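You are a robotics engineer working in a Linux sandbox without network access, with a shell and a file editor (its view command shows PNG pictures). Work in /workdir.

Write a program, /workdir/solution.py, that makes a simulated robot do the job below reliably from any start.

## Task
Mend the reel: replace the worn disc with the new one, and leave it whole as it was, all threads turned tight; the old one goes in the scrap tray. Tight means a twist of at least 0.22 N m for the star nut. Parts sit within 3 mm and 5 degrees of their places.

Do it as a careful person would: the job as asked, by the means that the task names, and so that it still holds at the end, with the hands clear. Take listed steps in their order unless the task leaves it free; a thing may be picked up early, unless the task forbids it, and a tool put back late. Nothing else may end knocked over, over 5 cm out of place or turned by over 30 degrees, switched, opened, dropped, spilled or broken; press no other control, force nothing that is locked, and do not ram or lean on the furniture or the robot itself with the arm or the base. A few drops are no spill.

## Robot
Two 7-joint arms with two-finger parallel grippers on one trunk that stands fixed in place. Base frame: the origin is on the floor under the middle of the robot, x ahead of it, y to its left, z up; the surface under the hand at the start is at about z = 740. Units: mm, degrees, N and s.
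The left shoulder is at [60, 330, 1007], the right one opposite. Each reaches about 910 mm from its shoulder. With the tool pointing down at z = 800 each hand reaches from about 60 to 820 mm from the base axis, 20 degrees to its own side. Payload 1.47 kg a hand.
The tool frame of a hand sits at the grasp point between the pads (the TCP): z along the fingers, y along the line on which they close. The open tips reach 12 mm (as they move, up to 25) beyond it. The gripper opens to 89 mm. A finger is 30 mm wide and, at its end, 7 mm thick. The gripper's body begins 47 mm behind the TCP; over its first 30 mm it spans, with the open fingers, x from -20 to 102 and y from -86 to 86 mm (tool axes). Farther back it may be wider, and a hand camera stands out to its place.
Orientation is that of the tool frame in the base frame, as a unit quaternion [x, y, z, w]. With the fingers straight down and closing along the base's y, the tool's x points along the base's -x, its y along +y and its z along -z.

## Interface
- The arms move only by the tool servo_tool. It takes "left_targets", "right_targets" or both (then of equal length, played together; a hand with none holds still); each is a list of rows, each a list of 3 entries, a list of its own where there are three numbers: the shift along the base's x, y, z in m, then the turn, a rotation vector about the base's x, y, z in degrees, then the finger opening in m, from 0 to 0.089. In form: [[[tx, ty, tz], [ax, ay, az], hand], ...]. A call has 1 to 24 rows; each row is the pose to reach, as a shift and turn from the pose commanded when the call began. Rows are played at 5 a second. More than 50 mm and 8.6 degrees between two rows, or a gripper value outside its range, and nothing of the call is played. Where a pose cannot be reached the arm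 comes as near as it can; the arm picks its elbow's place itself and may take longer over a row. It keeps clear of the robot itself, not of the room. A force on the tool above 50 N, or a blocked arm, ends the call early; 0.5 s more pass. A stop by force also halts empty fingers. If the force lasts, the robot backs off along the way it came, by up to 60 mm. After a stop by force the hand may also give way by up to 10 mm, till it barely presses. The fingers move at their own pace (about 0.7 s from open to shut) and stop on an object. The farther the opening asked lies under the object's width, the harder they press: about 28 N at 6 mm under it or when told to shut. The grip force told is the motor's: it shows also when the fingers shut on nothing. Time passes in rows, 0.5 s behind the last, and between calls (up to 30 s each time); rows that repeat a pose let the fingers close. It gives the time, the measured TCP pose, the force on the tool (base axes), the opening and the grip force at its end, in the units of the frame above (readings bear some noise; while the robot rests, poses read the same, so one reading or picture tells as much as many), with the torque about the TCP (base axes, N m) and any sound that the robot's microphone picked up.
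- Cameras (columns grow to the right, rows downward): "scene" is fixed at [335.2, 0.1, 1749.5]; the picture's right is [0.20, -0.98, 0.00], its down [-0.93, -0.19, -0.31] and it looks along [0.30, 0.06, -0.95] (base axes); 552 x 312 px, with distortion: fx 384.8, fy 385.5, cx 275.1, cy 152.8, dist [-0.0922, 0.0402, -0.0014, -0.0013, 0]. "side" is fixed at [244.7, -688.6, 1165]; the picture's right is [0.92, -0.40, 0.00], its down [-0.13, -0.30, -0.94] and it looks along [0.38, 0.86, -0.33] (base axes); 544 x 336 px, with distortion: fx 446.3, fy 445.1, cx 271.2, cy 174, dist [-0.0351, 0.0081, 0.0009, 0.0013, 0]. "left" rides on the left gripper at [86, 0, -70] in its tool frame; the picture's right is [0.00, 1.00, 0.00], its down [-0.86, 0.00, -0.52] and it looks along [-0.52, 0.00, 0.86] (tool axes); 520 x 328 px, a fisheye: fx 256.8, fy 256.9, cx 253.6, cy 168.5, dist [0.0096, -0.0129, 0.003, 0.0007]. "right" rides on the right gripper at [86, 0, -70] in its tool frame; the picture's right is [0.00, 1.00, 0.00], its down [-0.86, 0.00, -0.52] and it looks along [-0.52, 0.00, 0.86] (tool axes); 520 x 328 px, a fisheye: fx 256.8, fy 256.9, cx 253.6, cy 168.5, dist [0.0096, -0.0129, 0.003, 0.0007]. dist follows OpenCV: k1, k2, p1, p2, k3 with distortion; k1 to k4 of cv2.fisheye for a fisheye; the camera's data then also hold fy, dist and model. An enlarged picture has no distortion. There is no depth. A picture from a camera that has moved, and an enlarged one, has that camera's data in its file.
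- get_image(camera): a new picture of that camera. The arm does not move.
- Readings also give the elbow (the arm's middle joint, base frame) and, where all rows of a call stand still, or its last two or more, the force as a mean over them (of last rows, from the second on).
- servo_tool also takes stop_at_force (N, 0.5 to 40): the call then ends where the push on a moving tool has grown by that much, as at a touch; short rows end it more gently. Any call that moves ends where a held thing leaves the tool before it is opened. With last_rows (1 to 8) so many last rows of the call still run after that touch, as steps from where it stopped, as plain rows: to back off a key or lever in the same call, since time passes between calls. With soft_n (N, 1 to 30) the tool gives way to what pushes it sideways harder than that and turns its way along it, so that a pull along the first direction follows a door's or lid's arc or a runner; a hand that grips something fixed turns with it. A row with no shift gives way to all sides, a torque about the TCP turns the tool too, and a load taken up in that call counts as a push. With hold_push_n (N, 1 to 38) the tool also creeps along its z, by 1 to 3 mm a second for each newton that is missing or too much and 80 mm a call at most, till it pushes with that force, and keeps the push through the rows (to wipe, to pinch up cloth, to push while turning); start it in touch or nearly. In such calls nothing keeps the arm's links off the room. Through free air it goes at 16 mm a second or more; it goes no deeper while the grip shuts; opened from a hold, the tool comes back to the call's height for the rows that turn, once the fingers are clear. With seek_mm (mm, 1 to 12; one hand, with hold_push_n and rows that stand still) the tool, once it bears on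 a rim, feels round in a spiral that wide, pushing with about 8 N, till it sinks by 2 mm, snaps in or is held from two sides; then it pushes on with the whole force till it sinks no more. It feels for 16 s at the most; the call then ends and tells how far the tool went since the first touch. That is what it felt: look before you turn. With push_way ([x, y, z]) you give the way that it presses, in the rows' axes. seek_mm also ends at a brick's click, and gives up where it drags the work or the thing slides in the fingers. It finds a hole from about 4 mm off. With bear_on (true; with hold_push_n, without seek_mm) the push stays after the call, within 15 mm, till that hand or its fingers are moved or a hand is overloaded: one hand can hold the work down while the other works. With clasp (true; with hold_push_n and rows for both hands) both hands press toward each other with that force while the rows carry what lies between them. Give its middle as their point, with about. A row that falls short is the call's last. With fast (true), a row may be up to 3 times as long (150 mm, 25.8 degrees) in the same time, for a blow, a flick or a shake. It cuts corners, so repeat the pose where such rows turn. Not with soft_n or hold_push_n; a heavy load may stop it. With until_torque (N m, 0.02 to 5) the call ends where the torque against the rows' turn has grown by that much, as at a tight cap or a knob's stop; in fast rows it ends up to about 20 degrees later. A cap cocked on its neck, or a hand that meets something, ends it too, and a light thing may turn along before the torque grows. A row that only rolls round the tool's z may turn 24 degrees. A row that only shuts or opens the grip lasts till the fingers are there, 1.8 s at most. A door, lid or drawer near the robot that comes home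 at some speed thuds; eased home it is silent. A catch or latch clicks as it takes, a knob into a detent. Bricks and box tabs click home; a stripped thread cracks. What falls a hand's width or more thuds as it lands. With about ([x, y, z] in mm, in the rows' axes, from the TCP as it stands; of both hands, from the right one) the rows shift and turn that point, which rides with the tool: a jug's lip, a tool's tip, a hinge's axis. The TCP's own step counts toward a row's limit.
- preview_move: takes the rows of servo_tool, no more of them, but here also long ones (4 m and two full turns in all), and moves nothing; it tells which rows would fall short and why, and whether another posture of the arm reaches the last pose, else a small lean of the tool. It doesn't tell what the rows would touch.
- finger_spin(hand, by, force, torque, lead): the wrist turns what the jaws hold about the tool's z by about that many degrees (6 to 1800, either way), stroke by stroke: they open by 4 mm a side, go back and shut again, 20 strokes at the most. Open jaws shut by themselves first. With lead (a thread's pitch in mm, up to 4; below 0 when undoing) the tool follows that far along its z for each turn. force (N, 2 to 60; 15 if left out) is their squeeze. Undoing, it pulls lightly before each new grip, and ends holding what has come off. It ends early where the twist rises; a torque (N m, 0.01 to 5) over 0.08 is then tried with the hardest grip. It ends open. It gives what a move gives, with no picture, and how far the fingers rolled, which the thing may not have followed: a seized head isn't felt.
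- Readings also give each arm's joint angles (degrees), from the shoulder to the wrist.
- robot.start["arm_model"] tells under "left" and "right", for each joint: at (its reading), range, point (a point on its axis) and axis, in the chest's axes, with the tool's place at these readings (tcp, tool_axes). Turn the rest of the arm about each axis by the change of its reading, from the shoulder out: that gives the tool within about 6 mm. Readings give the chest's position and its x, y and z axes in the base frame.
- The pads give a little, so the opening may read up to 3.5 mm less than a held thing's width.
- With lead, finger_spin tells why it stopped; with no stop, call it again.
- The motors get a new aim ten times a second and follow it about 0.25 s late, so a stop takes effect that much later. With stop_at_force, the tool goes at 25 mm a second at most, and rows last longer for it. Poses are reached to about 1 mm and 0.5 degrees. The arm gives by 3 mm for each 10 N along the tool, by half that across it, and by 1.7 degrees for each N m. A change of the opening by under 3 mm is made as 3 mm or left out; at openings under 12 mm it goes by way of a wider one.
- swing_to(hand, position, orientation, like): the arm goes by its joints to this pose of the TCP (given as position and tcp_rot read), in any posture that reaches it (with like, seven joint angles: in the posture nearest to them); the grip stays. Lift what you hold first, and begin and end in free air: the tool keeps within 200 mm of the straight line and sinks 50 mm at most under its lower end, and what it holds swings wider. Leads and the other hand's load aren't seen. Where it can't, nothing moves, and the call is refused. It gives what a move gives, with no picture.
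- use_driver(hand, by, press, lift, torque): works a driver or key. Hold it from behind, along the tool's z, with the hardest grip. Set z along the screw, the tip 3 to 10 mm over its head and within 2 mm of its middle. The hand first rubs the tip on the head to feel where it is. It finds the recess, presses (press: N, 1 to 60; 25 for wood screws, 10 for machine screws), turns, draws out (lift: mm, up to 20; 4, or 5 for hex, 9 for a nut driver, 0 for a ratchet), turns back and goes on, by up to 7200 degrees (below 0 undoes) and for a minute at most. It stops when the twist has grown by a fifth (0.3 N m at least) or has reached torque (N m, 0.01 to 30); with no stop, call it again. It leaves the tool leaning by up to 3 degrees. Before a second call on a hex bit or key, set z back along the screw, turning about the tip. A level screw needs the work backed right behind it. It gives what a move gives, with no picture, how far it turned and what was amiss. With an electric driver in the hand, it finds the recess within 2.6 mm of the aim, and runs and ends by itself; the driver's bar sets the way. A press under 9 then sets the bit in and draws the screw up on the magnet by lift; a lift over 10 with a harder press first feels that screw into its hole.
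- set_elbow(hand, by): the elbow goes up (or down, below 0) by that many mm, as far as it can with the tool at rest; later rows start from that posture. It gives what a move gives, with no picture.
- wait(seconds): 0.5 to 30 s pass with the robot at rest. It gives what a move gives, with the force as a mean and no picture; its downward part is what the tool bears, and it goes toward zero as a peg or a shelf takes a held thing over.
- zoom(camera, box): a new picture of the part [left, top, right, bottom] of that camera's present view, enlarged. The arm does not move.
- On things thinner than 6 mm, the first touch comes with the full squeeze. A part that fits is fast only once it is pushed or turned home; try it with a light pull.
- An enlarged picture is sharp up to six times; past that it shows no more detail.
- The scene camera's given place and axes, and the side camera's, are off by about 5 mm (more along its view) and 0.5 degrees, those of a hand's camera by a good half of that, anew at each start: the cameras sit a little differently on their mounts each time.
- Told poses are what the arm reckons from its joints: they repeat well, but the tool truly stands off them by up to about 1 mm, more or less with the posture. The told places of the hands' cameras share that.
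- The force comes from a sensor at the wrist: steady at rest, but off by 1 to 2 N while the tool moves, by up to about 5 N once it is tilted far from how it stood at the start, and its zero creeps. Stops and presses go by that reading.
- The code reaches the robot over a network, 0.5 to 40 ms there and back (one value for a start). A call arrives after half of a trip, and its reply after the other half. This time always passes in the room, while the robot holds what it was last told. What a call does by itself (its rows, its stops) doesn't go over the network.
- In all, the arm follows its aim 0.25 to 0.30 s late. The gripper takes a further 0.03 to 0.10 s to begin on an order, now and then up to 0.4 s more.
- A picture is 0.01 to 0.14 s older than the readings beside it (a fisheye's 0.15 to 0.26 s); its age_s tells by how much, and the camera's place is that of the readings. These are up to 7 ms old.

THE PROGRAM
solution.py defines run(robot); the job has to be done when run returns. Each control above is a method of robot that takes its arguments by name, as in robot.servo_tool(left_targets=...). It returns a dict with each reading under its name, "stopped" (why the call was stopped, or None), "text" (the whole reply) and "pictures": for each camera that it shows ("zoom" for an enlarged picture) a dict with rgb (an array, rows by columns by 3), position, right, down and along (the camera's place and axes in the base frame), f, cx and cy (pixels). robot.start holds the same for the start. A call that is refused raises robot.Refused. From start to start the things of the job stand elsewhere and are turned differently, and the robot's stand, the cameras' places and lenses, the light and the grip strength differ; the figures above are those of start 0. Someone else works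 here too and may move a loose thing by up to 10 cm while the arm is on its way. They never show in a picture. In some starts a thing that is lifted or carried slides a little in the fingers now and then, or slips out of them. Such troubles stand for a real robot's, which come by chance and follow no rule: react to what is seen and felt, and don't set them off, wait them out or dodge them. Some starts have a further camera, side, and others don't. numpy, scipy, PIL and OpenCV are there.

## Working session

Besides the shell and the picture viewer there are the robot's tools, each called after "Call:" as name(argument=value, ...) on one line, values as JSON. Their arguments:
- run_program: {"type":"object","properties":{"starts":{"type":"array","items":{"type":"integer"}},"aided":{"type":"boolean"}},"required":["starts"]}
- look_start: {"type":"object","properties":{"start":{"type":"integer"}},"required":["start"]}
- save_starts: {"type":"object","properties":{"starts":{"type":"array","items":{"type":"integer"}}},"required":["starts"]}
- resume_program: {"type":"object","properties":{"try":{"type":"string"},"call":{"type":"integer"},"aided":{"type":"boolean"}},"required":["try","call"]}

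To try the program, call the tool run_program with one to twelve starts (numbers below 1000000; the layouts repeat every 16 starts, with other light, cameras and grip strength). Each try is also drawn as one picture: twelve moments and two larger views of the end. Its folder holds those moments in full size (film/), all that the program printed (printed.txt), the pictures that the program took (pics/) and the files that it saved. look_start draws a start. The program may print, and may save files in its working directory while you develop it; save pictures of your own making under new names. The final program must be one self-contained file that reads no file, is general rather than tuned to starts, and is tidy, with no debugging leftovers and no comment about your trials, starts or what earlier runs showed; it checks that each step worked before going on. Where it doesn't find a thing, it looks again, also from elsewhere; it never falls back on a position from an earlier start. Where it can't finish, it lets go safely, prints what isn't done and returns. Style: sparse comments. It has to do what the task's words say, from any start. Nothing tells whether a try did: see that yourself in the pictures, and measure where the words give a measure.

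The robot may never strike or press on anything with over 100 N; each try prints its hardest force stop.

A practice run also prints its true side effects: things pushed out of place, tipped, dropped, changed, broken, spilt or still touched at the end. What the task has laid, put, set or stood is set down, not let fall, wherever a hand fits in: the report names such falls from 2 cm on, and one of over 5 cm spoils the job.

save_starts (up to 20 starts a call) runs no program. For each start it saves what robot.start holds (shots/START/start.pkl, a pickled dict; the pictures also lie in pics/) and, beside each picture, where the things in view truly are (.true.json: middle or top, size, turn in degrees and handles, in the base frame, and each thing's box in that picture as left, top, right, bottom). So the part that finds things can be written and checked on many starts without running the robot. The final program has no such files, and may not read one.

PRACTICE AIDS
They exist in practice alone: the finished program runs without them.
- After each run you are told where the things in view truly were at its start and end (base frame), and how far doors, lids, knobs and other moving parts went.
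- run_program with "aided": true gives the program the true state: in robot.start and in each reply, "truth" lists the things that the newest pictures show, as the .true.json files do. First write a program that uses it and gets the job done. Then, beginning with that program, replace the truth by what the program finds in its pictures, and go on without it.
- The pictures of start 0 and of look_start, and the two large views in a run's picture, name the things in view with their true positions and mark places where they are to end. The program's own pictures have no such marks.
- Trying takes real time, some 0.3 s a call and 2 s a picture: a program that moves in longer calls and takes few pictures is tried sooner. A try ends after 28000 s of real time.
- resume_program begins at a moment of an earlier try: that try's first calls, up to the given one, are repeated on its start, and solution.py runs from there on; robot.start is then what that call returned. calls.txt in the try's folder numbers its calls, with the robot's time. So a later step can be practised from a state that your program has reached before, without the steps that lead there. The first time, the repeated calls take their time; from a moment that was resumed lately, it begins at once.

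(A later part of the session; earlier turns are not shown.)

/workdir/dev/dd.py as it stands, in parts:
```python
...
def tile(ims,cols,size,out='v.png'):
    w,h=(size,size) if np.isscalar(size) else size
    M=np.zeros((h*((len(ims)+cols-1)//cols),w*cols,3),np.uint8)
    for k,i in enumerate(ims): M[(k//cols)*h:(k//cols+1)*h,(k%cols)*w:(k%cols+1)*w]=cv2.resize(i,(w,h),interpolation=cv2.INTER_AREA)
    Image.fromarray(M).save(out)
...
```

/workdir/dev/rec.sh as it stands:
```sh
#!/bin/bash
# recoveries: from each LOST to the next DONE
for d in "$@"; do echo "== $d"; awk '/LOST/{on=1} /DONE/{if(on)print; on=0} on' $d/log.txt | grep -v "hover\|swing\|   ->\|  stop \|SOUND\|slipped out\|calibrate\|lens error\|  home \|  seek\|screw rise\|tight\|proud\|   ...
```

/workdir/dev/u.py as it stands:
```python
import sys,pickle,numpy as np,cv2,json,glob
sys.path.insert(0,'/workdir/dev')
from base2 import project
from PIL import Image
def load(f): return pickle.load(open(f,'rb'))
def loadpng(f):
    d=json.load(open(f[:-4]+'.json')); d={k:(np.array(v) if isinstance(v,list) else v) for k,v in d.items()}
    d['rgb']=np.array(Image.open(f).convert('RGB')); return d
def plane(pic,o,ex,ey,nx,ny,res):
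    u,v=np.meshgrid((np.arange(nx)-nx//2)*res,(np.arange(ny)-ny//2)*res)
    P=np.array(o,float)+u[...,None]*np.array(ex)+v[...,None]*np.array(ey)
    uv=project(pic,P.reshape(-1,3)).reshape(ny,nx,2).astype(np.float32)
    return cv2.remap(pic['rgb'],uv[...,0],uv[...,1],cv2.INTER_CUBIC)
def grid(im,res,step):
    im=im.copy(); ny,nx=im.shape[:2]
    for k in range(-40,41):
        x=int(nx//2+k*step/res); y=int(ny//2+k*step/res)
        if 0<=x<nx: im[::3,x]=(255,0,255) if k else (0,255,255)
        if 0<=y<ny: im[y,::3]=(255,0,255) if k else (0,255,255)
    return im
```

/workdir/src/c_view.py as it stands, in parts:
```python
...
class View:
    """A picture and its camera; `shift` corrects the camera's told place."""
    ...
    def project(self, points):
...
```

```bash
cd /workdir; grep -B8 -A6 "did not close on the spool" runs/021_start46/log.txt runs/021_start47/log.txt -h | grep -v "hover\|swing\|   ->" | sed -E 's/ c[0-9]+ p[0-9]+//; s/ +/ /g; s/\[ /[/g' | cut -c1-170; echo; grep -B8 -A8 "met something beside the spool" runs/021_start49/log.txt | grep -v "hover\|swing\|   ->" | sed -E 's/ +/ /g; s/\[ /[/g' | cut -c1-170; grep -h "grip spool" runs/02[01]*/log.txt runs/019*/log.txt runs/017*/log.txt | sed -E 's/.* w ([0-9.]+) f.*/\1/' | sort -n | tr '\n' ' '
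```

```text
 406.9 mounted? new disc +-1.2 yaw 0.0 score 0.51 T[640, 200] z776 y89 t0
 406.9 DONE put on the new disc
 408.6 level? spool [533.6 98.7 739.2] -> [533.5 98.1 739.2] yaw -0.0 score 0.70 T[534, 99] z740 y-90 t0
 411.1 level? spool [533.5 98.1 739.2] -> [534.2 99.1 739.2] yaw -0.0 score 0.70 T[534, 99] z740 y-90 t0
 416.6 grip spool [534.5 98.9 771. ] w 42.1 f 0.2 F [0.1 -0.2 0.1]
 417.6 Trying again: the fingers did not close on the spool
 421.3 level? spool [533.5 98.1 739.2] -> [542.9 93.2 739.2] yaw -0.0 score 0.11 T[587, 29] z740 y-79 t0
 421.3 anyhow? spool [592. 30. 751.2] -> [586.8 26.2 743.1] bore [-1.7 2.7 99.9] score 0.79 T[587, 29] z740 y-79 t0
 423.4 level? spool [587.5 27. 739.2] -> [586.7 28. 739.2] yaw 0.0 score 0.78 T[587, 29] z740 y-79 t0
--
 236.9 mounted? new disc +3.0 yaw 0.0 score 0.54 T[640, 150] z776 y134 t0
 236.9 DONE put on the new disc
 238.6 level? spool [529.5 56.6 739.4] -> [529.1 55.5 739.4] yaw -0.0 score 0.72 T[529, 57] z740 y-90 t0
 240.8 level? spool [529.1 55.5 739.4] -> [526.4 57.9 739.4] yaw -0.0 score 0.75 T[474, 58] z740 y-90 t0
 246.2 grip spool [526.7 57.6 771.9] w 42.0 f 0.1 F [0.2 0.7 0.2]
 247.4 Trying again: the fingers did not close on the spool
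 250.7 level? spool [529.1 55.5 739.4] -> [545.4 61.5 739.4] yaw -0.0 score 0.09 T[438, 58] z740 y-90 t0
 250.7 anyhow? spool [434. 62. 751.4] -> [438.6 56.1 741.9] bore [1.5 -1.5 100. ] score 0.80 T[438, 58] z740 y-90 t0
 252.9 level? spool [437.8 56.8 739.4] -> [438.8 57.7 739.4] yaw 0.0 score 0.77 T[438, 58] z740 y-90 t0

 326.4 c205 p38 mounted? new disc +1.0 yaw 0.0 score 0.49 T[590, 50] z776 y135 t0
 326.4 c205 p38 DONE put on the new disc
 328.1 c207 p39 level? spool [578.6 198.9 739.2] -> [578.8 199.8 739.2] yaw -0.0 score 0.75 T[579, 200] z740 y-90 t0
 328.1 c208 p40 plan cost 2.3 (2.3) left yaw 160 tilt 0 span 54 tcp [578.8 199.8 771.2]
 331.9 c211 p41 level? spool [578.8 199.8 739.2] -> [579.6 198.1 739.2] yaw -0.0 score 0.75 T[593, 160] z740 y-93 t0
 335.7 c213 p41 Trying again: the fingers met something beside the spool
 340.5 c217 p42 level? spool [578.8 199.8 739.2] -> [590.8 201.7 739.2] yaw -0.0 score 0.12 T[598, 148] z740 y-94 t0
 340.5 c219 p44 anyhow? spool [598. 150. 751.2] -> [599. 146.7 741.6] bore [-3.1 -2.1 99.9] score 0.78 T[598, 148] z740 y-94 t0
 350.4 c225 p47 all round spool [598.6 147.8 738.1] bore [-1.5 0. 100. ] yaw -14 score 0.82 T[598, 148] z740 y-94 t0
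 350.4 c226 p48 plan cost 62.0 (0.0) left yaw 90 tilt 0 span 54 tcp [598.4 147.8 771.2]
 361.6 c230 p49 level? spool [598.4 147.8 739.2] -> [598.7 145.9 739.2] yaw -13.9 score 0.72 T[598, 148] z740 y-94 t0
 365.6 c232 p49 Trying again: the fingers met something beside the spool
 369.7 c236 p50 level? spool [598.4 147.8 739.2] -> [598.1 146.9 739.2] yaw -13.9 score 0.73 T[598, 148] z740 y-94 t0
 369.7 c237 p51 plan cost 62.7 (0.7) left yaw 70 tilt 0 span 54 tcp [598.1 146.9 771.2]
 372.6 c240 p52 level? spool [598.1 146.9 739.2] -> [599.5 147.1 739.2] yaw -13.9 score 0.74 T[598, 148] z740 y-94 t0
 377.9 c243 p52 grip spool [599.8 147.2 771. ] w 51.5 f 25.7 F [0. 0.3 0.5]
 377.9 c244 p53 held spool [599.7 147.2 739. ] x -1.1 z 0.0 tilt -1.0 yaw 0.0 score 0.67 T[600, 147] z740 y-95 t0
42.0 42.1 51.5 52.1 52.5 52.5 52.8 52.8 52.9 53.2 53.2 53.3 53.5 53.5 53.5 53.5 53.5 53.5 53.5 53.5 53.5 53.5 53.5 53.6 53.6 53.6 53.6 53.6 53.6 53.6 53.6 53.6 53.6 53.6 53.6 53.6 53.6 53.6 53.6 53.6 53.6 53.6 53.6 53.6 53.6 53.6 53.6 53.6 53.6 53.6 53.6 53.6 53.6 53.6 53.6 53.6 53.6 53.7 53.7 53.7 grep: runs/017*/log.txt: No such file or directory
```

```bash
cd /workdir; dev/rec.sh runs/021_start48 runs/021_start53 | grep -v "held\|mounted?" | head -110
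```

```text
== runs/021_start48
 107.1 LOST star nut [574.1 155.2 884.9] w 20.8
 115.0 anyhow? star nut [512. 214. 745.7] -> [514.1 216.8 756.4] bore [-30.5 -95.2 -0.5] score 0.80 T[513, 211] z732 y-18 t90
 126.5 all round star nut [514. 217.7 753.9] bore [-28.7 -95.8 1.6] yaw 165 score 0.65 T[513, 211] z732 y-18 t90
 126.5 plan cost 106.7 (27.1) left yaw 73 tilt 0 span 37 tcp [509.3 201.9 775.7]
 148.3 Trying again: the fingers met something beside the star nut
 152.0 anyhow? star nut [514. 212. 745.7] -> [514.5 216.9 756. ] bore [-30. -95.4 0.1] score 0.75 T[513, 211] z732 y-18 t90
 163.8 all round star nut [514.2 217.6 753.9] bore [-28.5 -95.8 2.1] yaw -19 score 0.61 T[513, 211] z732 y-18 t90
 163.8 plan cost 130.7 (66.1) left yaw 73 tilt 0 span 37 tcp [509.5 201.8 775.7]
 184.8 Trying again: the fingers met something beside the star nut
 188.5 anyhow? star nut [514. 214. 745.7] -> [514.7 216.8 756.6] bore [-30.2 -95.3 0.2] score 0.75 T[513, 211] z732 y-18 t90
 200.2 all round star nut [514.1 217.7 754.1] bore [-28.4 -95.9 1.8] yaw 165 score 0.60 T[513, 211] z732 y-18 t90
 200.2 plan cost 123.5 (26.5) left yaw 73 tilt 0 span 37 tcp [515.1 221.1 775.9]
 221.5 Trying again: the fingers met something beside the star nut
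 225.2 anyhow? star nut [512. 214. 745.7] -> [514.5 217. 755.9] bore [-30.6 -95.2 0.2] score 0.75 T[513, 211] z732 y-18 t90
 236.8 all round star nut [514.2 217.7 753. ] bore [-27.5 -96.1 3.2] yaw -19 score 0.56 T[513, 211] z732 y-18 t90
 236.8 plan cost 129.3 (79.3) left yaw 164 tilt 0 span 13 tcp [512.4 211.5 775.6]
 236.8 plan cost 11.2 (9.2) left yaw 150 tilt 0 span 0 tcp [506.9 206.8 797.3]
 259.1 drag star nut at [506.9 206.8 797.3] way [-1. 0. 0.] -> [485. 206.1 797.3]
 259.1 Trying again: no hand could get at the star nut where it lay
 263.8 anyhow? star nut [492. 218. 745.7] -> [494.5 221.5 755.6] bore [-31.3 -95. 0.2] score 0.77 T[494, 216] z732 y-18 t90
 275.3 all round star nut [494.4 221.8 753.2] bore [-29.3 -95.6 2.1] yaw 165 score 0.63 T[494, 216] z732 y-18 t90
 275.3 plan cost 26.8 (14.8) left yaw 73 tilt -8 span 37 tcp [488.8 203.5 770.9]
 297.8 grip star nut [488.8 203.5 770.9] w 36.5 f 28.1 F [-0.1 1.4 0.9]
 300.8 INJECT star nut row 6 of 12
 304.4 LOST star nut [461.3 243.9 893.9] w 24.8
 307.9 anyhow? star nut [500. 406. 745.7] -> [499.4 409.8 738.3] bore [0.9 0.6 100. ] score 0.76 T[501, 408] z740 y66 t0
 319.6 all round star nut [500. 407.8 737.6] bore [0.1 -0.4 100. ] yaw 66 score 0.78 T[501, 408] z740 y66 t0
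 319.6 DONE take off the star nut
 385.7 LOST spool [589.4 149.6 874.7] w 41.6
 394.4 grip spool [589.3 149.9 816. ] w 53.6 f 28.0 F [0.5 0.9 1. ]
 404.4 set down spool at [498. 264. 739.2] yaw 90 tilt 0 level 0 gap -0.1
 408.5 level? spool [498. 264. 739.2] -> [497.5 264.1 739.2] yaw -0.0 score 0.77 T[498, 264] z740 y-89 t0
 408.5 DONE take off the spool
== runs/021_start53
 134.1 LOST collar [541.4 155. 884.5] w 10.0
 141.8 grip collar [589.8 100.7 857.3] w 22.0 f 28.0 F [0.5 0.2 0.1]
 151.1 set down collar at [494. 210. 738.8] yaw 89 tilt 0 level 0 gap 0.4
 154.8 level? collar [494. 210. 738.8] -> [493.4 209.6 738.8] yaw -0.0 score 0.82 T[494, 209] z740 y-90 t0
 154.8 DONE take off the collar
 167.6 LOST crank [571.6 328.2 884.3] w 10.0
 170.1 anyhow? crank [512. 324. 750.8] -> [532.1 385.9 746.1] bore [74.3 -62.2 24.8] score 0.46 T[536, 365] z738 y-128 t90
 184.1 all round crank [531.6 385.7 748.3] bore [78.3 -62. -4.6] yaw -128 score 0.48 T[536, 365] z738 y-128 t90
 184.1 plan cost 30.1 (26.1) left yaw 142 tilt 0 span 18 tcp [513.3 322.5 766. ]
 209.4 grip crank [513.3 322.4 766.5] w 18.0 f 28.4 F [0.1 0.2 -0.1]
 222.6 set down crank at [572. 328. 738.8] yaw 90 tilt 56 level 93 gap -1.1
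 228.7 anyhow? crank [510. 330. 750.8] -> [571.2 334.2 739.5] bore [-6.6 2.1 99.8] score 0.60 T[558, 333] z739 y-176 t1
 241.7 all round crank [571.5 333.9 737.6] bore [-1.8 0.6 100. ] yaw -176 score 0.65 T[558, 333] z739 y-176 t1
 241.7 DONE take off the crank
 301.8 LOST worn disc [465.9 -33.4 841.7] w 26.0
 305.4 anyhow? worn disc [466. -38. 743.3] -> [465.8 -38.8 744.7] bore [1.5 -4.8 99.9] score 0.89 T[466, -39] z744 y-80 t0
 307.0 level? worn disc [465.9 -38.3 742.8] -> [465.6 -38.4 742.8] yaw 0.0 score 0.72 T[466, -39] z744 y-80 t0
 307.0 plan cost 80.1 (23.7) left yaw 70 tilt 8 span 38 tcp [466.7 -35.3 770.3]
 310.5 level? worn disc [465.6 -38.4 742.8] -> [466.6 -39.2 742.8] yaw 0.0 score 0.76 T[466, -39] z744 y-80 t0
 314.5 Trying again: the fingers met something beside the worn disc
 319.6 level? worn disc [465.6 -38.4 742.8] -> [465.6 -39.2 742.8] yaw 0.0 score 0.72 T[466, -39] z744 y-80 t0
 319.6 plan cost 86.3 (20.3) right yaw -100 tilt 0 span 38 tcp [465.6 -39.2 768.9]
 339.4 level? worn disc [465.6 -39.2 742.8] -> [465.7 -38.7 742.8] yaw 0.0 score 0.78 T[466, -39] z744 y-80 t0
 343.6 Trying again: the fingers met something beside the worn disc
 354.5 level? worn disc [465.6 -39.2 742.8] -> [465.4 -38.6 742.8] yaw 0.0 score 0.71 T[466, -39] z744 y-80 t0
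 354.5 plan cost 94.7 (44.3) left yaw 100 tilt 0 span 38 tcp [467. -47.4 768.9]
 354.5 plan cost 4.0 (0.0) left yaw 90 tilt 0 span 0 tcp [465.4 -38.6 778.6]
 366.3 drag worn disc at [465.4 -38.6 778.6] way [-0. -1. 0.] -> [466.3 -60.8 776.7]
 366.3 Trying again: no hand could get at the worn disc where it lay
 369.6 anyhow? worn disc [466. -60. 743.3] -> [465.2 -61.3 745.7] bore [-2.1 -2.5 99.9] score 0.89 T[466, -61] z744 y-80 t0
 371.3 level? worn disc [465.1 -60.4 742.8] -> [465.8 -60.5 742.8] yaw 0.0 score 0.72 T[466, -61] z744 y-80 t0
 371.3 plan cost 8.7 (0.7) right yaw -110 tilt 0 span 38 tcp [465.8 -60.5 768.9]
 381.8 level? worn disc [465.8 -60.5 742.8] -> [465.6 -59.4 742.8] yaw 0.0 score 0.83 T[466, -61] z744 y-80 t0
 387.6 grip worn disc [466.1 -60.1 769.2] w 38.0 f 28.0 F [-0.2 0.2 0.1]
 397.9 set down worn disc at [465.7 -72.3 742.8] yaw -90 tilt 0 level 0 gap 0.1
 409.8 level? worn disc [465.7 -72.3 742.8] -> [465.7 -72.9 742.8] yaw 20.0 score 0.74 T[466, -73] z744 y-60 t0
 409.8 DONE put the worn disc in the scrap tray
 561.2 LOST star nut [453.5 151.4 884.8] w 20.8
 563.7 anyhow? star nut [482. 176. 745.3] -> [483.6 179.5 749.5] bore [-0. 0.8 -100. ] score 0.84 T[484, 178] z740 y40 t180
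 575.1 all round star nut [483.2 178.7 750.4] bore [-0.4 -0.5 -100. ] yaw 159 score 0.85 T[484, 178] z740 y40 t180
 575.1 plan cost 125.4 (113.4) left yaw 249 tilt -28 span 37 tcp [483.7 179.9 767.8]
 592.7 grip star nut [483.8 179.7 768.2] w 36.5 f 28.0 F [0.6 0.7 2.5]
 610.6 set down star nut at [454. 152. 738.8] yaw 90 tilt 56 level 152 gap 0.8
 616.7 anyhow? star nut [454. 156. 745.3] -> [454.8 161.2 755. ] bore [-0.8 -100. -0. ] score 0.74 T[455, 154] z732 y-180 t90
 628.1 all round star nut [455.1 161.2 754.6] bore [-2.1 -100. -0.9] yaw 178 score 0.63 T[455, 154] z732 y-180 t90
 628.1 plan cost 17.5 (11.1) left yaw 89 tilt -8 span 37 tcp [454.9 152. 773.5]
 649.2 grip star nut [455. 151.3 773.3] w 36.5 f 27.3 F [0.5 0.3 -0.1]
 654.1 LOST star nut [453.9 199. 892.2] w 25.2
 657.4 anyhow? star nut [428. 314. 745.3] -> [427.6 313.3 738.6] bore [1.3 0.6 100. ] score 0.81 T[428, 312] z740 y145 t0
 668.9 all round star nut [427.5 312.4 737.7] bore [-0.3 0.8 100. ] yaw 24 score 0.83 T[428, 312] z740 y145 t0
 685.0 level? star nut [427.4 312.4 738.8] -> [427.6 312.2 738.8] yaw 24.2 score 0.84 T[428, 312] z740 y145 t0
```

```bash
cd /workdir; dev/rec.sh runs/021_start46 runs/021_start50 | grep -v "held\|mounted?" | cut -c1-130 | head -90
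```

```text
== runs/021_start46
 195.8 LOST worn disc [638.8 205.2 876.4] w 25.5
 207.1 grip worn disc [639.2 205.3 803.7] w 37.7 f 27.8 F [1.5 -0.2 1. ]
 208.9 plan cost 26.0 (26.0) left yaw 90 tilt 26 span 37.7 tcp [579.8 -83. 773.5]
 208.9 INJECT worn disc row 5 of 7
 212.2 LOST worn disc [579.8 -54.4 886. ] w 25.5
 215.4 anyhow? worn disc [574. -66. 743.7] -> [569.9 -66.3 745.2] bore [-3.7 -5.4 99.8] score 0.90 T[570, -65] z744 y60 t180
 217.1 level? worn disc [569.7 -65.8 743.2] -> [568.7 -65.8 743.2] yaw 0.0 score 0.80 T[570, -65] z744 y60 t180
 217.1 plan cost 7.7 (3.7) right yaw -200 tilt 0 span 38 tcp [568.7 -65.8 769.3]
 238.8 level? worn disc [568.7 -65.8 743.2] -> [568.9 -63.7 743.2] yaw 0.0 score 0.86 T[570, -65] z744 y60 t180
 244.3 grip worn disc [569.2 -64.1 769.4] w 37.2 f 27.5 F [-0.3 0.2 -0.2]
 256.9 set down worn disc at [579.8 -87.2 743.2] yaw -90 tilt 0 level 0 gap -0.2
 266.5 level? worn disc [579.8 -87.2 743.2] -> [579.1 -87. 743.2] yaw 110.0 score 0.73 T[580, -87] z744 y168 t180
 266.5 DONE put the worn disc in the scrap tray
 281.5 LOST new disc [639.1 200.8 884.4] w 25.5
 284.4 anyhow? new disc [632. 180. 743.7] -> [633.4 164.8 772.9] bore [2.9 2.8 99.9] score 0.83 T[634, 168] z768 y100 t0
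 294.5 all round new disc [633.5 168.5 765.5] bore [-0.3 -1.5 100. ] yaw 115 score 0.85 T[634, 168] z768 y100 t0
 294.5 plan cost 4.0 (0.0) left yaw 90 tilt 0 span 38 tcp [633.5 168.4 789.3]
 305.3 level? new disc [633.5 168.4 763.2] -> [634.9 170.8 763.2] yaw 115.4 score 0.37 T[634, 168] z768 y100 t0
 305.3 Trying again: the new disc has been moved
 307.3 level? new disc [633.5 168.4 763.2] -> [633.2 170.1 763.2] yaw 115.4 score 0.42 T[634, 168] z768 y100 t0
 307.3 anyhow? new disc [634. 176. 743.7] -> [633.5 165.1 772.4] bore [0.9 -0.1 100. ] score 0.86 T[634, 168] z768 y100 t0
 317.4 all round new disc [633.5 167.8 766.4] bore [-0.9 -1.5 100. ] yaw -146 score 0.87 T[634, 168] z768 y100 t0
 317.4 plan cost 12.7 (0.7) left yaw 70 tilt 0 span 38 tcp [633.4 167.8 789.3]
 328.5 level? new disc [633.4 167.8 763.2] -> [634.7 170.4 763.2] yaw -146.4 score 0.41 T[634, 168] z768 y100 t0
 328.5 Trying again: the new disc has been moved
 331.7 level? new disc [633.4 167.8 763.2] -> [633.3 169.8 763.2] yaw -146.4 score 0.46 T[634, 168] z768 y100 t0
 331.7 plan cost 20.3 (20.3) left yaw 100 tilt 0 span 38 tcp [633.3 169.8 789.3]
 334.1 level? new disc [633.3 169.8 763.2] -> [633.3 170.6 763.2] yaw -146.4 score 0.46 T[634, 168] z768 y100 t0
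 339.7 grip new disc [633.8 169.9 792.3] w 38.0 f 27.9 F [-1.7 -0.5 6.4]
 339.7 INJECT new disc row 3 of 7
 342.9 LOST new disc [632.6 170.5 857. ] w 26.0
 345.8 anyhow? new disc [634. 178. 743.7] -> [633.7 165.3 772.6] bore [-0.2 -0.6 100. ] score 0.85 T[634, 168] z768 y100 t0
 355.7 all round new disc [633.7 168. 765.7] bore [0.7 1. 100. ] yaw 164 score 0.81 T[634, 168] z768 y100 t0
 355.7 plan cost 4.0 (0.0) left yaw 90 tilt 0 span 38 tcp [633.7 168.1 789.3]
 366.4 level? new disc [633.7 168.1 763.2] -> [634.4 170.7 763.2] yaw 164.1 score 0.39 T[634, 168] z768 y100 t0
 366.4 Trying again: the new disc has been moved
 368.3 level? new disc [633.7 168.1 763.2] -> [633. 170.1 763.2] yaw 164.1 score 0.46 T[634, 168] z768 y100 t0
 370.8 level? new disc [633. 170.1 763.2] -> [634.7 169.8 763.2] yaw 164.1 score 0.41 T[634, 168] z768 y100 t0
 370.8 Trying again: the new disc has been moved
 374.1 level? new disc [633. 170.1 763.2] -> [633. 170.3 763.2] yaw 164.1 score 0.47 T[634, 168] z768 y100 t0
 374.1 plan cost 20.3 (20.3) left yaw 100 tilt 0 span 38 tcp [633. 170.3 789.3]
 376.4 level? new disc [633. 170.3 763.2] -> [633.2 169.6 763.2] yaw 164.1 score 0.46 T[634, 168] z768 y100 t0
 382.1 grip new disc [634.2 170.2 792.2] w 38.0 f 28.1 F [0.8 0.4 4.8]
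 406.9 DONE put on the new disc
== runs/021_start50
 160.9 LOST crank [487.7 99.9 843.5] w 9.9
 163.8 anyhow? crank [410. 124. 751.3] -> [471.4 105.1 740. ] bore [-3.7 1.8 99.9] score 0.66 T[457, 110] z739 y165 t1
 177.6 all round crank [470.8 106.2 738.5] bore [-2.2 2.6 99.9] yaw 166 score 0.65 T[457, 110] z739 y165 t1
 177.6 DONE take off the crank
 273.2 LOST new disc [644.9 45. 883.7] w 26.0
 275.7 anyhow? new disc [644. 46. 743.8] -> [643.6 43.5 743.9] bore [1.5 1.6 100. ] score 0.86 T[643, 46] z740 y176 t0
 277.5 level? new disc [643.7 45.3 739.3] -> [644.2 44.8 739.3] yaw 0.0 score 0.63 T[643, 46] z740 y176 t0
 279.9 level? new disc [644.2 44.8 739.3] -> [644.7 47.2 739.3] yaw 0.0 score 0.64 T[643, 46] z740 y176 t0
 285.4 grip new disc [644.5 47.2 765.7] w 38.1 f 27.8 F [0.3 -0.3 -0.1]
 287.8 INJECT new disc row 0 of 5
 291.5 LOST new disc [642.5 123.7 884.1] w 26.0
 294.1 anyhow? new disc [642. 56. 743.8] -> [644.1 49. 743.5] bore [1.6 8.6 99.6] score 0.84 T[643, 51] z740 y174 t0
 296.0 level? new disc [644.2 49.6 739.3] -> [643.4 50. 739.3] yaw 0.0 score 0.73 T[643, 51] z740 y174 t0
 298.3 level? new disc [643.4 50. 739.3] -> [643.3 50.4 739.3] yaw 0.0 score 0.71 T[643, 51] z740 y174 t0
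 303.7 grip new disc [643.7 50.7 765.5] w 26.0 f 0.0 F [-0.2 -0.5 0.1]
 304.7 Trying again: the fingers did not close on the new disc
 308.1 level? new disc [643.4 50. 739.3] -> [627.3 59.1 739.3] yaw 0.0 score 0.12 T[732, 72] z740 y178 t0
 310.1 anyhow? new disc [614. 156. 743.8] -> [621.4 133.8 804.9] bore [-5.6 99.8 -3.9] score 0.36 T[732, 72] z740 y178 t0
 310.1 anyhow? new disc [658. 150. 743.8] -> [651.2 154.5 769.5] bore [-19.4 90.5 37.9] score 0.41 T[732, 72] z740 y178 t0
 310.1 anyhow? new disc [584. 162. 743.8] -> [591.1 168.8 756.4] bore [-97.5 0.1 22.4] score 0.57 T[732, 72] z740 y178 t0
 321.7 all round new disc [599.1 159.9 755.6] bore [-99.8 -1.9 -5.5] yaw 49 score 0.39 T[732, 72] z740 y178 t0
 326.9 anyhow? new disc [492. 224. 743.8] -> [491.6 225.7 736.7] bore [2.4 -2.1 99.9] score 0.39 T[732, 72] z740 y178 t0
 331.0 anyhow? new disc [730. 68. 743.8] -> [735.9 73.2 744.3] bore [-26.2 -3.8 96.4] score 0.55 T[732, 72] z740 y178 t0
 343.1 all round new disc [733.9 71.5 739.3] bore [-6. 3.6 99.8] yaw -71 score 0.46 T[732, 72] z740 y178 t0
 343.1 plan cost 92.7 (39.7) left yaw 180 tilt 18 span 0 tcp [743.1 63.8 775.1]
 360.4 drag new disc at [743.1 63.8 775.1] way [1. 0. 0.] -> [763.2 63.2 776.7]
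 360.4 Trying again: no hand could get at the new disc where it lay
 367.7 anyhow? new disc [760. 70. 743.8] -> [751.6 68.9 744. ] bore [-2.4 2.5 99.9] score 0.85 T[751, 71] z740 y178 t0
 369.4 level? new disc [752.2 70.5 739.3] -> [752.1 70.3 739.3] yaw 0.0 score 0.66 T[751, 71] z740 y178 t0
 369.4 plan cost 124.7 (36.0) left yaw 180 tilt 18 span 38 tcp [748.1 70.3 768.4]
 374.6 level? new disc [752.1 70.3 739.3] -> [751.3 70.9 739.3] yaw 0.0 score 0.82 T[751, 71] z740 y178 t0
 379.8 grip new disc [748.6 70.5 768.2] w 38.1 f 27.9 F [0.4 -1.4 0.2]
 390.3 set down new disc at [538. -4. 739.3] yaw 180 tilt 18 level 18 gap 13.5
 397.5 level? new disc [538. -4. 739.3] -> [554.9 -5. 739.3] yaw 0.0 score 0.64 T[554, -4] z740 y-178 t0
 399.8 level? new disc [554.9 -5. 739.3] -> [554.9 -4.5 739.3] yaw 0.0 score 0.59 T[554, -4] z740 y-178 t0
 405.4 grip new disc [555. -4.3 765.4] w 38.1 f 27.6 F [-0.5 -0.3 0.6]
 425.3 DONE put on the new disc
```

```bash
cd /workdir; dev/rec.sh runs/021_start52 | grep -v "held" | cut -c1-130 | head -70
```

```text
== runs/021_start52
 156.6 LOST crank [624.8 303.6 884.3] w 9.9
 159.0 anyhow? crank [262. 616. 751.2] -> [276.9 685.5 741.9] bore [-51.9 1.1 85.5] score 0.39 T[531, 204] z738 y-102 t90
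 174.2 all round crank [197.5 634.8 768.4] bore [2.7 -99.9 -3. ] yaw 2 score 0.24 T[531, 204] z738 y-102 t90
 194.9 anyhow? crank [620. 214. 751.2] -> [601. 271.9 795.5] bore [95.7 6.7 -28.3] score 0.37 T[531, 204] z738 y-102 t90
 208.4 all round crank [592.3 285.4 755.2] bore [99.7 2.4 -6.8] yaw -89 score 0.30 T[531, 204] z738 y-102 t90
 229.3 anyhow? crank [546. 224. 751.2] -> [545.1 171.8 760.7] bore [-94.3 30.7 13.2] score 0.29 T[531, 204] z738 y-102 t90
 235.3 mounted? crank +9.3 yaw 71.6 score 0.13 T[531, 204] z738 y-102 t90
 235.3 anyhow? crank [522. 156. 751.2] -> [548.7 214.2 748.2] bore [-97.7 20.2 6.8] score 0.48 T[531, 204] z738 y-102 t90
 249.2 all round crank [550.2 213.6 749.3] bore [-97.7 21.4 -0.7] yaw -102 score 0.57 T[531, 204] z738 y-102 t90
 249.2 plan cost 116.8 (70.8) left yaw 78 tilt 0 span 12 tcp [544.4 214.9 769.2]
 275.6 grip crank [544.3 214.3 769.5] w 11.9 f 27.7 F [0.6 -0.1 0.3]
 277.8 INJECT crank row 1 of 5
 280.2 LOST crank [600.9 310.4 889. ] w 0.0
 282.8 anyhow? crank [556. 234. 751.2] -> [595.6 279.2 750.3] bore [-88.7 46.2 -1.6] score 0.61 T[573, 275] z738 y-118 t90
 297.0 all round crank [594.3 278.8 749. ] bore [-88.2 46.9 3.6] yaw -118 score 0.53 T[573, 275] z738 y-118 t90
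 297.0 plan cost 73.0 (73.0) left yaw 62 tilt 0 span 12 tcp [589. 281.6 769.1]
 324.5 grip crank [589.2 281.9 768.6] w 11.9 f 27.2 F [0.1 0.1 0.3]
 324.5 INJECT crank row 5 of 8
 327.8 LOST crank [588.8 281.6 874.3] w 0.0
 330.9 anyhow? crank [570. 248. 751.2] -> [604. 299.4 748.8] bore [-93. 35.2 10.7] score 0.54 T[584, 293] z738 y-111 t90
 343.9 all round crank [603.9 298.6 749.7] bore [-93.3 36. 0.8] yaw -111 score 0.55 T[584, 293] z738 y-111 t90
 343.9 plan cost 71.1 (71.1) left yaw 69 tilt 0 span 12 tcp [598.3 300.8 769.7]
 370.7 grip crank [598.4 300.5 769.6] w 11.9 f 27.4 F [-0.1 0. 0.2]
 380.7 set down crank at [620. 342. 739.2] yaw 69 tilt 0 level -0 gap -0.2
 384.9 anyhow? crank [594. 290. 751.2] -> [627. 340.1 748.6] bore [-92.8 36. 9.5] score 0.59 T[606, 334] z738 y-111 t90
 398.0 all round crank [626.5 340. 749.4] bore [-93.2 36.3 1.9] yaw -111 score 0.55 T[606, 334] z738 y-111 t90
 398.0 plan cost 66.0 (64.4) left yaw 159 tilt 8 span 18 tcp [578.5 293.3 767.2]
 422.1 grip crank [579. 293.4 767. ] w 18.0 f 28.0 F [0.5 -0.4 1.1]
 433.9 set down crank at [620. 342. 739.2] yaw 159 tilt -30 level -81 gap -1.1
 440.9 anyhow? crank [592. 288. 751.2] -> [620. 342.3 748.3] bore [-96.3 26.1 7.1] score 0.55 T[600, 334] z738 y-105 t90
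 454.1 all round crank [620.7 341.8 750.1] bore [-95.5 26.8 -12.6] yaw -106 score 0.55 T[600, 334] z738 y-105 t90
 454.1 plan cost 77.8 (77.8) left yaw 74 tilt 0 span 12 tcp [614.9 343.4 769.3]
 484.1 grip crank [614.8 343.2 769.6] w 11.9 f 28.2 F [0.4 -0.1 0.2]
 494.6 set down crank at [620. 342. 739.2] yaw 74 tilt 0 level 180 gap -2.6
 498.4 anyhow? crank [594. 286. 751.2] -> [626.9 340.3 748.7] bore [-95.8 27. 9.6] score 0.58 T[607, 332] z738 y-106 t90
 511.9 all round crank [626.7 340.2 748.6] bore [-96.2 27.1 4. ] yaw -106 score 0.56 T[607, 332] z738 y-106 t90
 511.9 plan cost 57.1 (57.1) left yaw 164 tilt 18 span 18 tcp [579.4 290.3 768.6]
 538.2 grip crank [579. 290.2 768.9] w 18.0 f 27.5 F [0.8 0. 0.5]
 550.4 set down crank at [620. 342. 739.2] yaw 164 tilt -30 level -70 gap -1.1
 557.5 anyhow? crank [614. 282. 751.2] -> [630.4 338.6 737.4] bore [-1.5 -1.6 100. ] score 0.59 T[625, 326] z739 y-105 t1
 570.6 all round crank [629.7 338.1 739.3] bore [-1. -1.2 100. ] yaw -105 score 0.71 T[625, 326] z739 y-105 t1
 570.6 DONE take off the crank
 727.5 LOST crank [629.5 338.1 874.6] w 9.9
 730.3 anyhow? crank [634. 320. 751.2] -> [650.6 384. 748.7] bore [85.5 -51.6 -4.6] score 0.51 T[654, 364] z738 y-122 t90
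 743.3 all round crank [649.4 383.5 749.8] bore [85.6 -51.7 -0.4] yaw -121 score 0.49 T[654, 364] z738 y-122 t90
 743.3 plan cost 70.9 (13.9) left yaw 149 tilt -8 span 18 tcp [641.6 316.9 767.9]
 768.0 grip crank [641.4 317. 768.2] w 18.0 f 27.7 F [0.1 0. 0.3]
 781.6 set down crank at [620. 342. 739.2] yaw 90 tilt 56 level 82 gap 1.6
 787.8 anyhow? crank [560. 344. 751.2] -> [620.8 346.4 736.8] bore [-1.5 0.5 100. ] score 0.59 T[605, 346] z739 y-176 t1
 800.6 all round crank [620.4 345.6 739.3] bore [-3.6 1.7 99.9] yaw -175 score 0.69 T[605, 346] z739 y-176 t1
 800.6 plan cost 3.2 (3.2) left yaw 185 tilt 0 span 22 tcp [620.2 345.7 766.2]
 818.7 level? crank [620.2 345.7 739.2] -> [620.6 345.9 739.2] yaw -175.6 score 0.64 T[605, 346] z739 y-176 t1
 824.3 grip crank [620.8 345.5 765.9] w 22.0 f 27.6 F [0.2 0. 0.6]
 847.6 mounted? crank +3.3 yaw -90.5 score 0.47 T[640, 136] z815 y-91 t4
 847.6 DONE put on the crank
```

```bash
cd /workdir; grep -n "all round new disc" runs/021_start46/log.txt | head -2; ls runs/021_start46/pics | sed -n 70,100p | tr '\n' ' '
```

```text
102: 294.5 c180 p34   all round new disc [633.5 168.5 765.5] bore [ -0.3  -1.5 100. ] yaw 115 score 0.85 T[634, 168] z768 y100 t0
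112: 317.4 c196 p42   all round new disc [633.5 167.8 766.4] bore [ -0.9  -1.5 100. ] yaw -146 score 0.87 T[634, 168] z768 y100 t0
209_zoom.png 211_zoom.json 211_zoom.png 214_zoom.json 214_zoom.png 216_zoom.json 216_zoom.png 217_left.json 217_left.png 221_zoom.json 221_zoom.png 225_zoom.json 225_zoom.png 226_left.json 226_left.png 227_zoom.json 227_zoom.png 229_zoom.json 229_zoom.png 231_zoom.json 231_zoom.png 233_zoom.json 233_zoom.png 234_left.json 234_left.png 239_zoom.json 239_zoom.png 243_zoom.json 243_zoom.png 244_left.json 244_left.png 
```

```bash
cd /workdir; ls runs/021_start46/pics/*.png | sed 's/.*\///' | awk -F_ '$1>160 && $1<200' | tr '\n' ' '; cat > dev/t16.py <<'EOF'
from dd import *
import re
ims=[]
for n in sys.argv[2:]:
    pic=loadpng(f'{sys.argv[1]}/pics/{n}.png'); v=View(pic); im=pic['rgb'].copy()
    a=np.linspace(0,2*np.pi,90)
    for r,z,c in ((40,24,(255,0,255)),(40,28,(0,255,255))):
        for u,w in v.project(np.stack([640+r*np.cos(a),200+r*np.sin(a),740+z+0*a],1)): cv2.circle(im,(int(u),int(w)),1,c,-1)
    ims.append(im)
tile(ims,3,520)
EOF

```

```text
164_zoom.png 167_zoom.png 170_zoom.png 177_right.png 188_zoom.png 189_left.png 191_zoom.png 192_left.png 195_zoom.png 
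```

```bash
cd /workdir; ls runs/021_start46/pics/*.png | sed 's/.*\///' | awk -F_ '$1+0>195 && $1+0<210' | tr '\n' ' '; python3 dev/t16.py runs/021_start46 191_zoom 195_zoom 209_zoom 211_zoom 214_zoom 216_zoom
```

```text
200_zoom.png 207_zoom.png 208_left.png 209_zoom.png 
```

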